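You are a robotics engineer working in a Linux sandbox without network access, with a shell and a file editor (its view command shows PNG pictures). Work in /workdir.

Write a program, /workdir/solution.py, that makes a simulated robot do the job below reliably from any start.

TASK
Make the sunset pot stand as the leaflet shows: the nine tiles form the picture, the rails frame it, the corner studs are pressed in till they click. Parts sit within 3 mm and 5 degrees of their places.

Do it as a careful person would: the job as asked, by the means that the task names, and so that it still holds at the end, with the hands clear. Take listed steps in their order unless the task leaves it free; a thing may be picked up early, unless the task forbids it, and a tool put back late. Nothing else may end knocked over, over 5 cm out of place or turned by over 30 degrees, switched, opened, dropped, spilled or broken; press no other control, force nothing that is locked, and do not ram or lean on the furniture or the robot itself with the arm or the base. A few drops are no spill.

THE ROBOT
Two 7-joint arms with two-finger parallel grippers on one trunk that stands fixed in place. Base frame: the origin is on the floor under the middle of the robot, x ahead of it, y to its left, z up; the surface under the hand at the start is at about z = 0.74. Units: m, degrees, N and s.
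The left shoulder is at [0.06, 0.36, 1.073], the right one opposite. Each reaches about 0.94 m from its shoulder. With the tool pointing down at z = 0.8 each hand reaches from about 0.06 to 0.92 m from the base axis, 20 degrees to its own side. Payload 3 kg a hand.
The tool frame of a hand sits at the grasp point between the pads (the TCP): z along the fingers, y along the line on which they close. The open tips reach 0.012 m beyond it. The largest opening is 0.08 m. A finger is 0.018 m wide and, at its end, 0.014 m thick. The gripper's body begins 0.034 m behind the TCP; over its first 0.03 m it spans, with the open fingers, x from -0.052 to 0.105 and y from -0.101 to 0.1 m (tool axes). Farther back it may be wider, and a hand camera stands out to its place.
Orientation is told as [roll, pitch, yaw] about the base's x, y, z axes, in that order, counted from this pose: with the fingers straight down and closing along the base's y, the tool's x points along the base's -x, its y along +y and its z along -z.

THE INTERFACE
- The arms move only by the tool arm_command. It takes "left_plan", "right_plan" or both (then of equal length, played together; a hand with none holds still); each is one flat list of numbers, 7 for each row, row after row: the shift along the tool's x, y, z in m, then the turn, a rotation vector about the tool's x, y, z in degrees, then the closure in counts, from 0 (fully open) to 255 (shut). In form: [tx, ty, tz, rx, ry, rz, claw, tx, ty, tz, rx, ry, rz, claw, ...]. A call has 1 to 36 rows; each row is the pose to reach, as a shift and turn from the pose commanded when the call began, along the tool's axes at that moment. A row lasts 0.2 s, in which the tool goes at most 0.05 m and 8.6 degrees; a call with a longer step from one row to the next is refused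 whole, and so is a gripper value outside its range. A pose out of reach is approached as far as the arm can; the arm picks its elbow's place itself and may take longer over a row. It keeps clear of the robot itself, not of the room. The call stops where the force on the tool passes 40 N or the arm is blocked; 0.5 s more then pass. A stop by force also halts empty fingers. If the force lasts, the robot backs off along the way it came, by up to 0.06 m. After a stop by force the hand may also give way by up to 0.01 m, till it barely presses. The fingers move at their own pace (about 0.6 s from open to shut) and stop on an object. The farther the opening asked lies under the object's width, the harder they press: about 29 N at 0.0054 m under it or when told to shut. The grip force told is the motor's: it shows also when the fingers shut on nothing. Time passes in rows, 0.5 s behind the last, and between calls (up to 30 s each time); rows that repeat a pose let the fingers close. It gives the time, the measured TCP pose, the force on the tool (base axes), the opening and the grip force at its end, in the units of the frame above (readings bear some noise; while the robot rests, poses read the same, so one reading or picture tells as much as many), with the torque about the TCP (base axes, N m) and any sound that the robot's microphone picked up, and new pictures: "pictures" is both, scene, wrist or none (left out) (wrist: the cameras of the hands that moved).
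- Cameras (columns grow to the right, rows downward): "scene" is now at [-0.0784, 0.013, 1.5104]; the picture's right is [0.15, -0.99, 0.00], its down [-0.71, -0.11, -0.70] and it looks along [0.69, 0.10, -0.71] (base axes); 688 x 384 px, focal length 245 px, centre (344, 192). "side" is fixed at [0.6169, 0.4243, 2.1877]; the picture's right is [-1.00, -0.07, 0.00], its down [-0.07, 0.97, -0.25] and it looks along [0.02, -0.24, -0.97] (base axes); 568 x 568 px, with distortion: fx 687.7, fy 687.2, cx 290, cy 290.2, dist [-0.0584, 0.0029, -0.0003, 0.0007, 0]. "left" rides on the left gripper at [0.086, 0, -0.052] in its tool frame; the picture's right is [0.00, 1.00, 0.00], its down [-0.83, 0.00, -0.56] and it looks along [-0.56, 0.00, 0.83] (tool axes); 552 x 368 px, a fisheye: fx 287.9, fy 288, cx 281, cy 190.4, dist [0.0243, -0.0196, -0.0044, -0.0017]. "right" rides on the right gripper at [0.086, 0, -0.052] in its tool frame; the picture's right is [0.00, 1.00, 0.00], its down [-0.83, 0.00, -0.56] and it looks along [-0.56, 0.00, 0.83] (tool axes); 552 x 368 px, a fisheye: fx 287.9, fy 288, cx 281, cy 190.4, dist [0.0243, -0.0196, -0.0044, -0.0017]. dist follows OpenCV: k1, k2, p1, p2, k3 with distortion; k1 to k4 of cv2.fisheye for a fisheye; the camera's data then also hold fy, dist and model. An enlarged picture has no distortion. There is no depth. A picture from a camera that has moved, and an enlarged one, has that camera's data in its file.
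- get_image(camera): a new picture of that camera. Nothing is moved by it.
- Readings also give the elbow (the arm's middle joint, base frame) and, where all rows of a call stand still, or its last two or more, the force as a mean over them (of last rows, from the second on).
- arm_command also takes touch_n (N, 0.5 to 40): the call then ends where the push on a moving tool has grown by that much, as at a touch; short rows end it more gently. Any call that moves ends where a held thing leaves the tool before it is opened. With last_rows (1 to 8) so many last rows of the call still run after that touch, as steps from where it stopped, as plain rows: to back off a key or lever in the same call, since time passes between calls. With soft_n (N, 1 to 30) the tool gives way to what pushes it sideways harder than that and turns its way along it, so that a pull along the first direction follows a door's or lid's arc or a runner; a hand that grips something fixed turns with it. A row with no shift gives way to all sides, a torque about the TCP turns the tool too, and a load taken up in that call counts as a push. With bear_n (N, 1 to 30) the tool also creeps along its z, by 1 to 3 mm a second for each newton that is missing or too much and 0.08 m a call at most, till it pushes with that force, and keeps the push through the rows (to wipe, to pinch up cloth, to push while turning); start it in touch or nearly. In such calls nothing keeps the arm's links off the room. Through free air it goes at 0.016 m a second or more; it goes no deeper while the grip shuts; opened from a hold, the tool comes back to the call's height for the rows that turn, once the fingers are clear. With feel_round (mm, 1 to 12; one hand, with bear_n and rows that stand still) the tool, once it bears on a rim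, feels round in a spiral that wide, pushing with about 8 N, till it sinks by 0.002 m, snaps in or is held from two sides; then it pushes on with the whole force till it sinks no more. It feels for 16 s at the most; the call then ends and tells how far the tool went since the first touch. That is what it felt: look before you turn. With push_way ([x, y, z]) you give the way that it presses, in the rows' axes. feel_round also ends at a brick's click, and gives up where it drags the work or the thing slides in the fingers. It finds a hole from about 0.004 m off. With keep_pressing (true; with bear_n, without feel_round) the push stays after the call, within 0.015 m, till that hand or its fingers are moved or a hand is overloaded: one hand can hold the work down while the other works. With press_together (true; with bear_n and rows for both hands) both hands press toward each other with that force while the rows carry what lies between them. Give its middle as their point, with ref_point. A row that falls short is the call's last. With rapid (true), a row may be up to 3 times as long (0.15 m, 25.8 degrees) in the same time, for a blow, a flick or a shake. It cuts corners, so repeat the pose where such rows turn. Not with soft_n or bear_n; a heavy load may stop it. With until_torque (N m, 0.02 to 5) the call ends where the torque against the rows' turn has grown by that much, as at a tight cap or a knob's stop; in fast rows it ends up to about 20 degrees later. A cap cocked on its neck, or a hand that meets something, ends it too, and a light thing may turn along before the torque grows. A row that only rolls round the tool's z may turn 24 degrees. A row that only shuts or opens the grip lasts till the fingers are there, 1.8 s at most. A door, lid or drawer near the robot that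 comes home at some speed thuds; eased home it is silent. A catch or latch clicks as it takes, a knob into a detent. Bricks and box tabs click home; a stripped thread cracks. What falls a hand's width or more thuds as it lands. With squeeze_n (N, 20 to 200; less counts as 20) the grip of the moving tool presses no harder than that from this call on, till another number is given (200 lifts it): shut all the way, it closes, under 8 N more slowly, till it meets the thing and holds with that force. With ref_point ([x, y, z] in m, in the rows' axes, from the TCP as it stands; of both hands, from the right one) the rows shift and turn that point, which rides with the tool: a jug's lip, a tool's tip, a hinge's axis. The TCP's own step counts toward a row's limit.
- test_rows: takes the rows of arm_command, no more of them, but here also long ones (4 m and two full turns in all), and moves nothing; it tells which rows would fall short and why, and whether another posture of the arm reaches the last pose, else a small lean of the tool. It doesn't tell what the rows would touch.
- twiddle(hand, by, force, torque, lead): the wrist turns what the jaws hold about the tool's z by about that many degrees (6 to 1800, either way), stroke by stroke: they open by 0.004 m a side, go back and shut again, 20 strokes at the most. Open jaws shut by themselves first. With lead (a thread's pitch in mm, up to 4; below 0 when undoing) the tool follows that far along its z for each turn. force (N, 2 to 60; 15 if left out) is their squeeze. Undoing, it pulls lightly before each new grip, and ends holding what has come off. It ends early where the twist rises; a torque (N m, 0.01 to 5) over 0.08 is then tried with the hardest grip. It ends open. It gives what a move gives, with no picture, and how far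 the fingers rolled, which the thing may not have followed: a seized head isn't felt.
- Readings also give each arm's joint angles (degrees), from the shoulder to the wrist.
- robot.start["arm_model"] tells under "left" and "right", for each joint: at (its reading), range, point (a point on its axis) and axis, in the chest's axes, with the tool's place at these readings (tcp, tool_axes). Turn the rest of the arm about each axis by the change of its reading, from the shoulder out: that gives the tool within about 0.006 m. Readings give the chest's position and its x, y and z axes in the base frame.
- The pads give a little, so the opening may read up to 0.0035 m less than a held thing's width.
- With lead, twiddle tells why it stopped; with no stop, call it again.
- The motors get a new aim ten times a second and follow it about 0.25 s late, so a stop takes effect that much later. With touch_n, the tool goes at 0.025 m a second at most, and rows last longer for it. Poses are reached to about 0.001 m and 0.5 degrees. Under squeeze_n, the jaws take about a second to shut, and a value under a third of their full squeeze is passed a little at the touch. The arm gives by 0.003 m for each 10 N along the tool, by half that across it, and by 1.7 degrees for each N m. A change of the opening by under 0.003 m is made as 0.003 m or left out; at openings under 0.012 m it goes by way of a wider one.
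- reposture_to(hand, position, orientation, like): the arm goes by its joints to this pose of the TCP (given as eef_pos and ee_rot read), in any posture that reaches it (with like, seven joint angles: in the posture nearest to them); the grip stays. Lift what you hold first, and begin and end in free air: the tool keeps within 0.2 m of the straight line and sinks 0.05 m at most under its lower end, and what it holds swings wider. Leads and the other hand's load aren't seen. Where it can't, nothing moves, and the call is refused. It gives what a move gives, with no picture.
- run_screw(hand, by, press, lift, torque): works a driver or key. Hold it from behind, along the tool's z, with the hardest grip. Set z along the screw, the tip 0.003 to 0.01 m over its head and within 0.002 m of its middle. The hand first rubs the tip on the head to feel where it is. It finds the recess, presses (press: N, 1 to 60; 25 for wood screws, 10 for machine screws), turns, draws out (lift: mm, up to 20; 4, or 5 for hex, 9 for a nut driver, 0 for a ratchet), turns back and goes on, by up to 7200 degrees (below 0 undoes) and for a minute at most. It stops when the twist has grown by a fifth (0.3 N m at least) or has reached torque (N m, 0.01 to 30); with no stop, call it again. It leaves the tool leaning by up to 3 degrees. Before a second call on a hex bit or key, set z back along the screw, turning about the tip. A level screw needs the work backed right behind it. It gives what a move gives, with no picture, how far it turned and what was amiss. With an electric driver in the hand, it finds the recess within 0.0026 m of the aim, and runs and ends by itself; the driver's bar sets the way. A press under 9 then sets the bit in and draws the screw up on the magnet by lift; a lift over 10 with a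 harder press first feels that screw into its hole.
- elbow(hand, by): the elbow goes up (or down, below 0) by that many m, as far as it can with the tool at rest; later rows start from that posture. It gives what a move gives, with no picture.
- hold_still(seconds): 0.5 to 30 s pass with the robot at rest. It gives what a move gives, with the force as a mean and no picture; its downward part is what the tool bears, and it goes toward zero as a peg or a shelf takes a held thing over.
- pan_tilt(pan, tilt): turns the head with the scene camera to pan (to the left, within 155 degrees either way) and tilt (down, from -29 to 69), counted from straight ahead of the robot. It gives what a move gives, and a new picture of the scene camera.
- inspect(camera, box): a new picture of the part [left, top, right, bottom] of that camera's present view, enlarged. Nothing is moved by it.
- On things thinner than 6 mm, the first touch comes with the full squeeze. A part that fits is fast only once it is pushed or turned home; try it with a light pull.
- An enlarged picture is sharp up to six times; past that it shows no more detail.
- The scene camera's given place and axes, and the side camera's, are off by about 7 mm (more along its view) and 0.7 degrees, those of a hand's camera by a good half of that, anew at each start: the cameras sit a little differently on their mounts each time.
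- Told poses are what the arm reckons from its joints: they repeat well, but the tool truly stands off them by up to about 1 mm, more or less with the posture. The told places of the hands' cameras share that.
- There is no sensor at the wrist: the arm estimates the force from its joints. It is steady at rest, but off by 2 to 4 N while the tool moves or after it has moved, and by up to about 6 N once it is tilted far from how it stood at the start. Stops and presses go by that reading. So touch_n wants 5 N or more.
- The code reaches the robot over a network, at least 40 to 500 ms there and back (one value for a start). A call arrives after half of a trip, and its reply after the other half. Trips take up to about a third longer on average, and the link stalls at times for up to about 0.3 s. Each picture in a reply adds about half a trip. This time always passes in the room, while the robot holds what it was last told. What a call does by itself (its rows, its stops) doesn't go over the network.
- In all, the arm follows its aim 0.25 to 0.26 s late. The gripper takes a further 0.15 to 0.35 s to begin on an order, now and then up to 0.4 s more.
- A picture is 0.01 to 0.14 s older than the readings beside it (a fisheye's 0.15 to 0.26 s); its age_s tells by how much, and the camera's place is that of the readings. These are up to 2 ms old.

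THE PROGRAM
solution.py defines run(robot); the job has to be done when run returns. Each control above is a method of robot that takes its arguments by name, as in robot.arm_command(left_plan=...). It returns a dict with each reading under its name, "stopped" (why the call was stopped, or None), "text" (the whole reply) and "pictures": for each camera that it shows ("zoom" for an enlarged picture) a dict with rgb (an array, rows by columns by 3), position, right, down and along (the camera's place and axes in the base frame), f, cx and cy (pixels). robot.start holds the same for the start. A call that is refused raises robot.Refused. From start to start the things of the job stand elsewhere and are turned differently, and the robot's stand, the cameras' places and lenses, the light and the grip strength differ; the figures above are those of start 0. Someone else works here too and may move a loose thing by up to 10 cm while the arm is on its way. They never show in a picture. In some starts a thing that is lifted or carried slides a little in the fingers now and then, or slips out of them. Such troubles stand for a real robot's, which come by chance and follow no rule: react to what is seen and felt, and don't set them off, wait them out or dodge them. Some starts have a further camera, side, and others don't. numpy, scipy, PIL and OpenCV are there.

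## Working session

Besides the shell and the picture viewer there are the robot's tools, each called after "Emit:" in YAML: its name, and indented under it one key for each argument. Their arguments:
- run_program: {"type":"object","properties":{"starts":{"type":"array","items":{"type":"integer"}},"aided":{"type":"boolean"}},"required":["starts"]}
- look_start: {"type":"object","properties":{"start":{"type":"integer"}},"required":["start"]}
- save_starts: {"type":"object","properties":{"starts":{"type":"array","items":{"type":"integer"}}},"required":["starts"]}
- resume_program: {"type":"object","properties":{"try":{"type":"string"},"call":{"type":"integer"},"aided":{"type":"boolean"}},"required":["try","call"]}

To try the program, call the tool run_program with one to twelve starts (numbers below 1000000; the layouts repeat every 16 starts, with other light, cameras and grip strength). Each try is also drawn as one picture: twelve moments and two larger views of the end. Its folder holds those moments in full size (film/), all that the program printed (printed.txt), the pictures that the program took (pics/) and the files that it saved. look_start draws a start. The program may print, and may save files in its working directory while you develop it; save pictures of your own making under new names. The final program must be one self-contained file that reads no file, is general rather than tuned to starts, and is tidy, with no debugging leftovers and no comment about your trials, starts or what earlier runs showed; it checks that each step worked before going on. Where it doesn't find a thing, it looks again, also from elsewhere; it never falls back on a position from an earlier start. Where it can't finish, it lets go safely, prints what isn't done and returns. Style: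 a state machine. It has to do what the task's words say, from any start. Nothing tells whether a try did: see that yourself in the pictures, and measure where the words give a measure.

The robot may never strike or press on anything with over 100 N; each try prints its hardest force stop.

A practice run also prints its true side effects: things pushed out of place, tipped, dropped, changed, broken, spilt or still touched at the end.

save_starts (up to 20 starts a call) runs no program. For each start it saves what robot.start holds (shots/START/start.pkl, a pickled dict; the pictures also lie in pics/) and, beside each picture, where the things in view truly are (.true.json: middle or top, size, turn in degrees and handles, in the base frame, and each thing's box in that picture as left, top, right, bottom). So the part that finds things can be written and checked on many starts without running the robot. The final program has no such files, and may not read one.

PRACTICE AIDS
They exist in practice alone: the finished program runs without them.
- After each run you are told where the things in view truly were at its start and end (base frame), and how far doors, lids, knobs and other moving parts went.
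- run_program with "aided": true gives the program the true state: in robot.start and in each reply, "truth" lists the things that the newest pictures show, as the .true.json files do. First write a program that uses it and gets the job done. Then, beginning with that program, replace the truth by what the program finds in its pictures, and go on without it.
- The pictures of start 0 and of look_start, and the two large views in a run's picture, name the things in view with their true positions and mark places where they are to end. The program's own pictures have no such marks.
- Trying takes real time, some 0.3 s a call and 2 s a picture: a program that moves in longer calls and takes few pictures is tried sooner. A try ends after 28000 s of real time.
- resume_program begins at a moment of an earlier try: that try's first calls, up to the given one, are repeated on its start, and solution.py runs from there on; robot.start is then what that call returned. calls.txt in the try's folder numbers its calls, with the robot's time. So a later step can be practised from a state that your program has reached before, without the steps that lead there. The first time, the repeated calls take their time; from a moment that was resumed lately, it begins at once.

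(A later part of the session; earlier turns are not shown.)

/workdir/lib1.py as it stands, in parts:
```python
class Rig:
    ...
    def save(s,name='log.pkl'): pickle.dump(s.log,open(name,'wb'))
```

```bash
cd /workdir && sed -n 2205,2320p solution.py
```

```text
                arm.press(10, feel_round=2)
        part = self.let_go(arm)
        arm.withdraw()
        part.pose = bench.base @ seat
        if kind is TILES:
            bench.build_in(place, part)
            return self.check_stand
        self.errand = self.planner.pressing(part, place)
        return self.press_home if self.errand and self.errand.arm is arm else self.choose

    def press_home(self):
        """Press a rail down into the groove, or a stud till it clicks, and feel how high it stands."""
        errand, bench = self.errand, self.bench
        arm, place, part = errand.arm, errand.place, errand.part
        part.pose = bench.base @ place.seat(inverse(bench.base) @ part.pose)
        arm.opening = errand.opening
        self.travel(arm, raised(errand.tool, 0.025))
        proud, clicked = self.touch_top(), self.link.clicked
        if proud > (0.0032 if part.kind is STUDS else 0.0013):
            clicked |= arm.press(10, feel_round=3)
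        if part.kind is STUDS:
            clicked = clicked or arm.press(30) or arm.press(30, *[arm.pose] * 10)
        proud = arm.pose[2, 3] - errand.tool[2, 3]
        arm.withdraw()
        low, high = (-0.003, 0.0007) if part.kind is STUDS else (-0.0015, 0.0013)
        if not clicked and not low < proud < high:
            raise Trouble(f"{place} stands {1000 * proud:.1f} mm higher than it should")
        bench.build_in(place, part)
        return self.check_stand

    # ---- states: checking

    def check_part(self):
        """See where a part that was dragged or set down has come to lie."""
        arm, part = self.errand.arm, self.errand.part
        arm.opening = WIDEST_GAP
        arm.move(raised(arm.pose, 0.035), pace=0.3)
        if self.bench.on_stand(part):
            self.look_at_base(arm, part.pose)
        return self.choose if self.bench.follow_part(arm.look(part.surroundings(0.02)), part) else self.find_again

    def find_again(self):
        """Look round a part that does not lie as it was thought to."""
        bench, part = self.bench, self.errand.part
        count = len(bench.loose)
        bench.loose.remove(part)
        heights = part.middle[2] + np.array([0, BOARD_THICK, -BOARD_THICK])
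        hints = [along_sight(self.head.overview(), part.pose, z) for z in heights]
        bench.take_stock([self.errand.arm.look(part.surroundings(0.06))], [part.kind], hints)
        if len(bench.loose) < count:
            raise Trouble(f"the {part.kind.name} is not where it should be")
        return self.choose

    def check_stand(self):
        """See that the part lies in its place."""
        arm, place, bench = self.errand.arm, self.errand.place, self.bench
        arm.opening = WIDEST_GAP
        arm.move(raised(arm.pose, bench.base[2, 3] + 0.1 - arm.pose[2, 3]), pace=0.6)
        view = self.look_at_base(arm, bench.base @ place.pose)
        if not bench.follow_built(view, place) or not place.filled_by(bench.built[place].pose):
            self.confirm([place])
        return self.survey if bench.missing() else self.choose

    def inspect(self):
        """Check the whole stand before it is pushed out of easy reach."""
        self.confirm(self.look_at_stand())
        self.bench.sort_out()
        return self.choose if self.bench.open_places() else self.return_base

    def finish(self):
        amiss = self.look_at_stand()
        print("The pot stand is built.")
        if amiss:
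            print("Checked from close by, but not confirmed by the last look from afar:", ", ".join(map(str, amiss)))
        return None

    # ---- states: when something goes wrong

    def recover(self):
        """Get the hands free and clear, setting down what they hold."""
        if not self.bench:
            return self.prepare
        failed, self.errand = self.errand, None
        if failed:
            self.planner.failures.append((failed.manner, failed.tool))
        for arm in self.arms:
            if arm.load:
                arm.move(raised(arm.pose, 0.02), pace=0.2)
                self.errand = self.planner.unloading(arm)
                if self.errand:
                    return self.set_down
            self.free_hand(arm)
        return self.survey

    def free_hand(self, arm):
        """Lower what the hand holds onto whatever is under it, and take the hand up."""
        if arm.load:
            arm.move(raised(arm.pose, self.bench.board_z - BOARD_THICK - arm.pose[2, 3]), pace=0.06, touch=6)
            self.let_go(arm)
        if arm.pose[2, 3] < TABLE_Z + 0.08:
            arm.set_gap(min(arm.gap + 0.006, WIDEST_GAP))
            arm.withdraw()

    def give_up(self):
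        for arm in self.arms:
            with suppress(Trouble):
                self.free_hand(arm)
        with suppress(Trouble):
            self.park()
        left = self.bench.open_places() if self.bench else PLACES
        print("Not done:", ", ".join(map(str, left)) or "pushing the stand back to where the base stood")
        return None


def run(robot):
    Job(robot).run()
```

```bash
cd /workdir && mkdir -p v && cat > /tmp/m.py <<'E'
import glob
from PIL import Image, ImageDraw
ds=sorted(glob.glob('runs/030_*')+glob.glob('runs/031_*'))
W,H=400,340
M=Image.new('RGB',(4*W,4*H))
for i,d in enumerate(ds):
    f=sorted(glob.glob(d+'/pics/*.png'))[-1]
    im=Image.open(f).convert('RGB'); s=im.size
    im.thumbnail((W,H))
    ImageDraw.Draw(im).text((4,4),d[-3:],fill=(255,0,0))
    M.paste(im,((i%4)*W,(i//4)*H)); print(f,s)
M.save('v/last16.png')
E
python3 /tmp/m.py
```

```text
runs/030_start400/pics/587_zoom.png (688, 384)
runs/030_start401/pics/594_zoom.png (688, 384)
runs/030_start402/pics/538_zoom.png (688, 384)
runs/030_start403/pics/566_zoom.png (688, 384)
runs/030_start404/pics/546_zoom.png (688, 384)
runs/030_start405/pics/561_zoom.png (688, 384)
runs/030_start406/pics/569_zoom.png (688, 384)
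runs/030_start407/pics/649_zoom.png (688, 384)
runs/031_start408/pics/548_zoom.png (688, 384)
runs/031_start409/pics/580_zoom.png (688, 384)
runs/031_start410/pics/563_zoom.png (688, 384)
runs/031_start411/pics/548_zoom.png (688, 384)
runs/031_start412/pics/539_zoom.png (688, 384)
runs/031_start413/pics/521_zoom.png (688, 384)
runs/031_start414/pics/518_zoom.png (688, 384)
runs/031_start415/pics/589_zoom.png (688, 384)
```

View /workdir/v/last16.png

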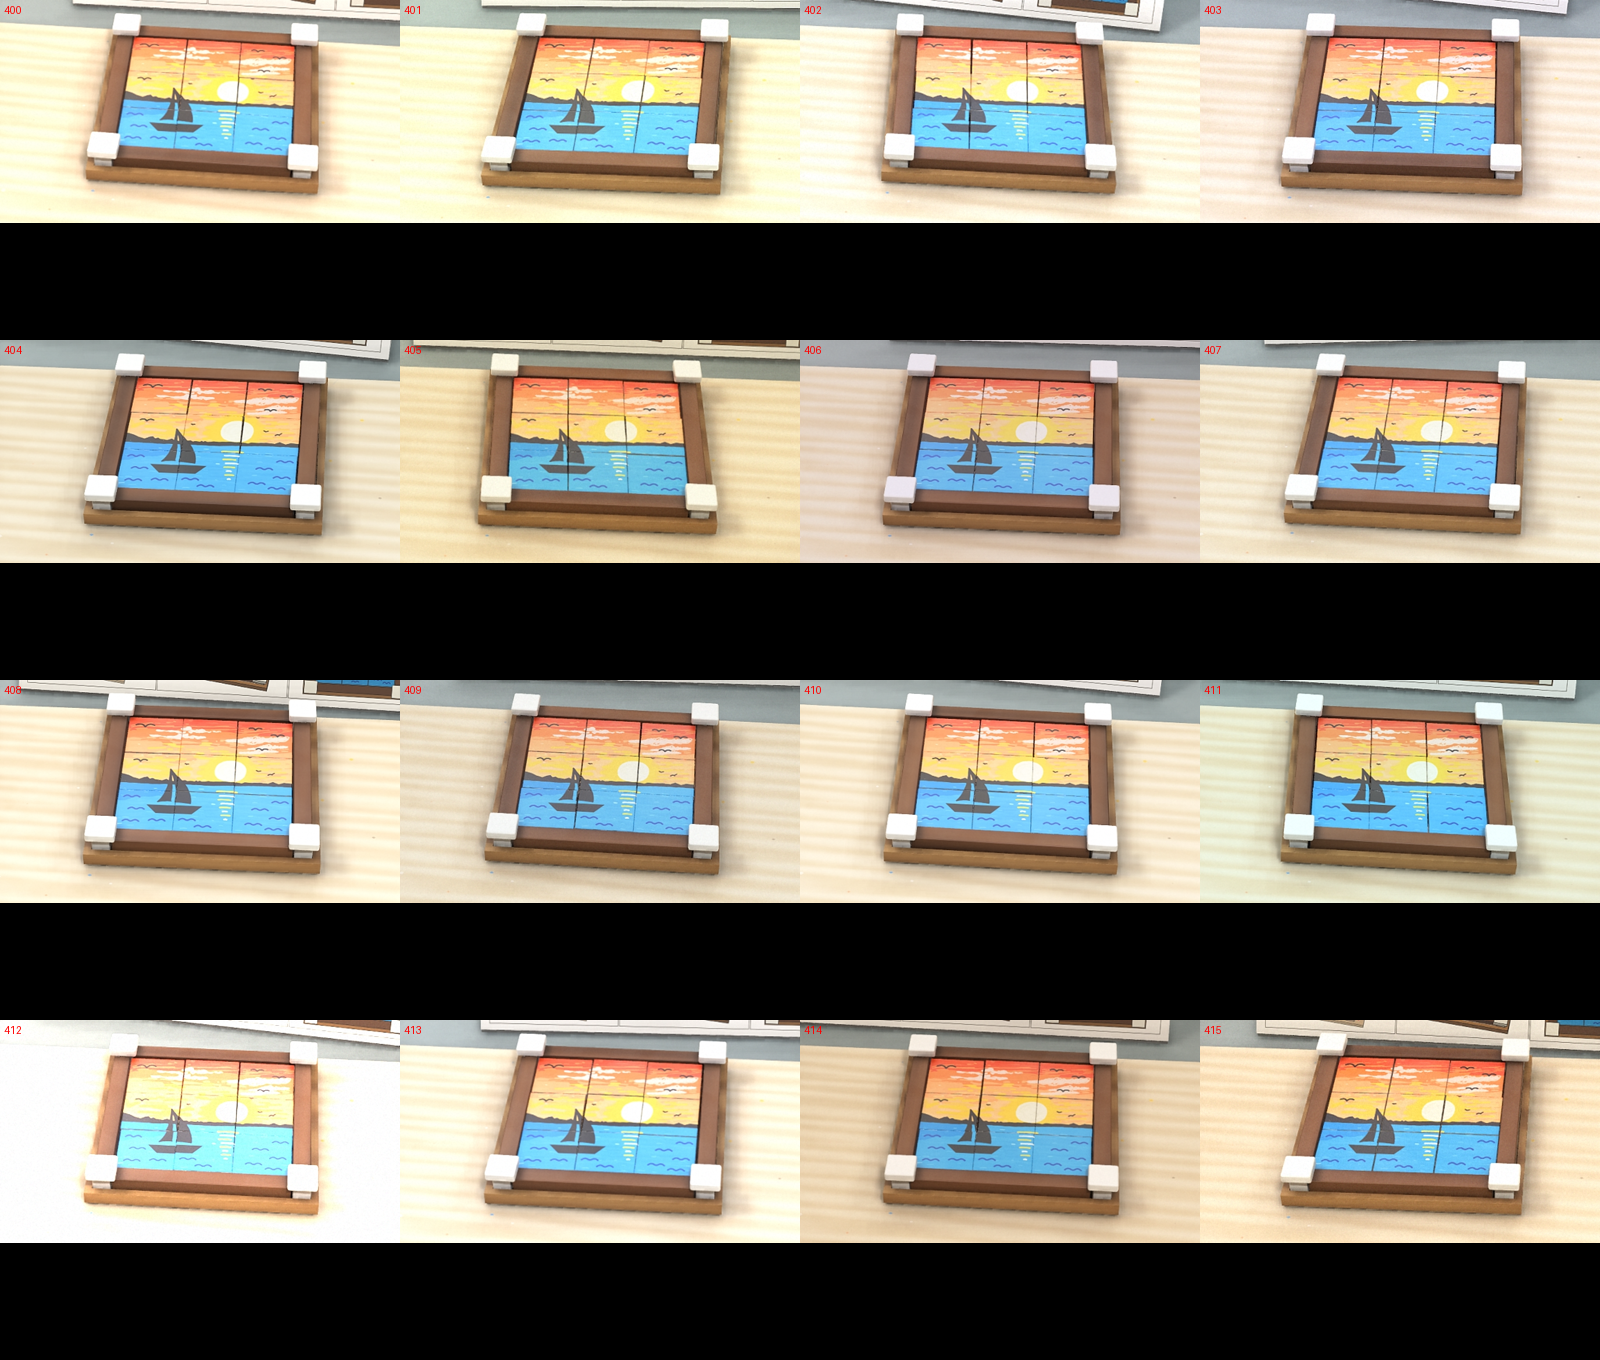

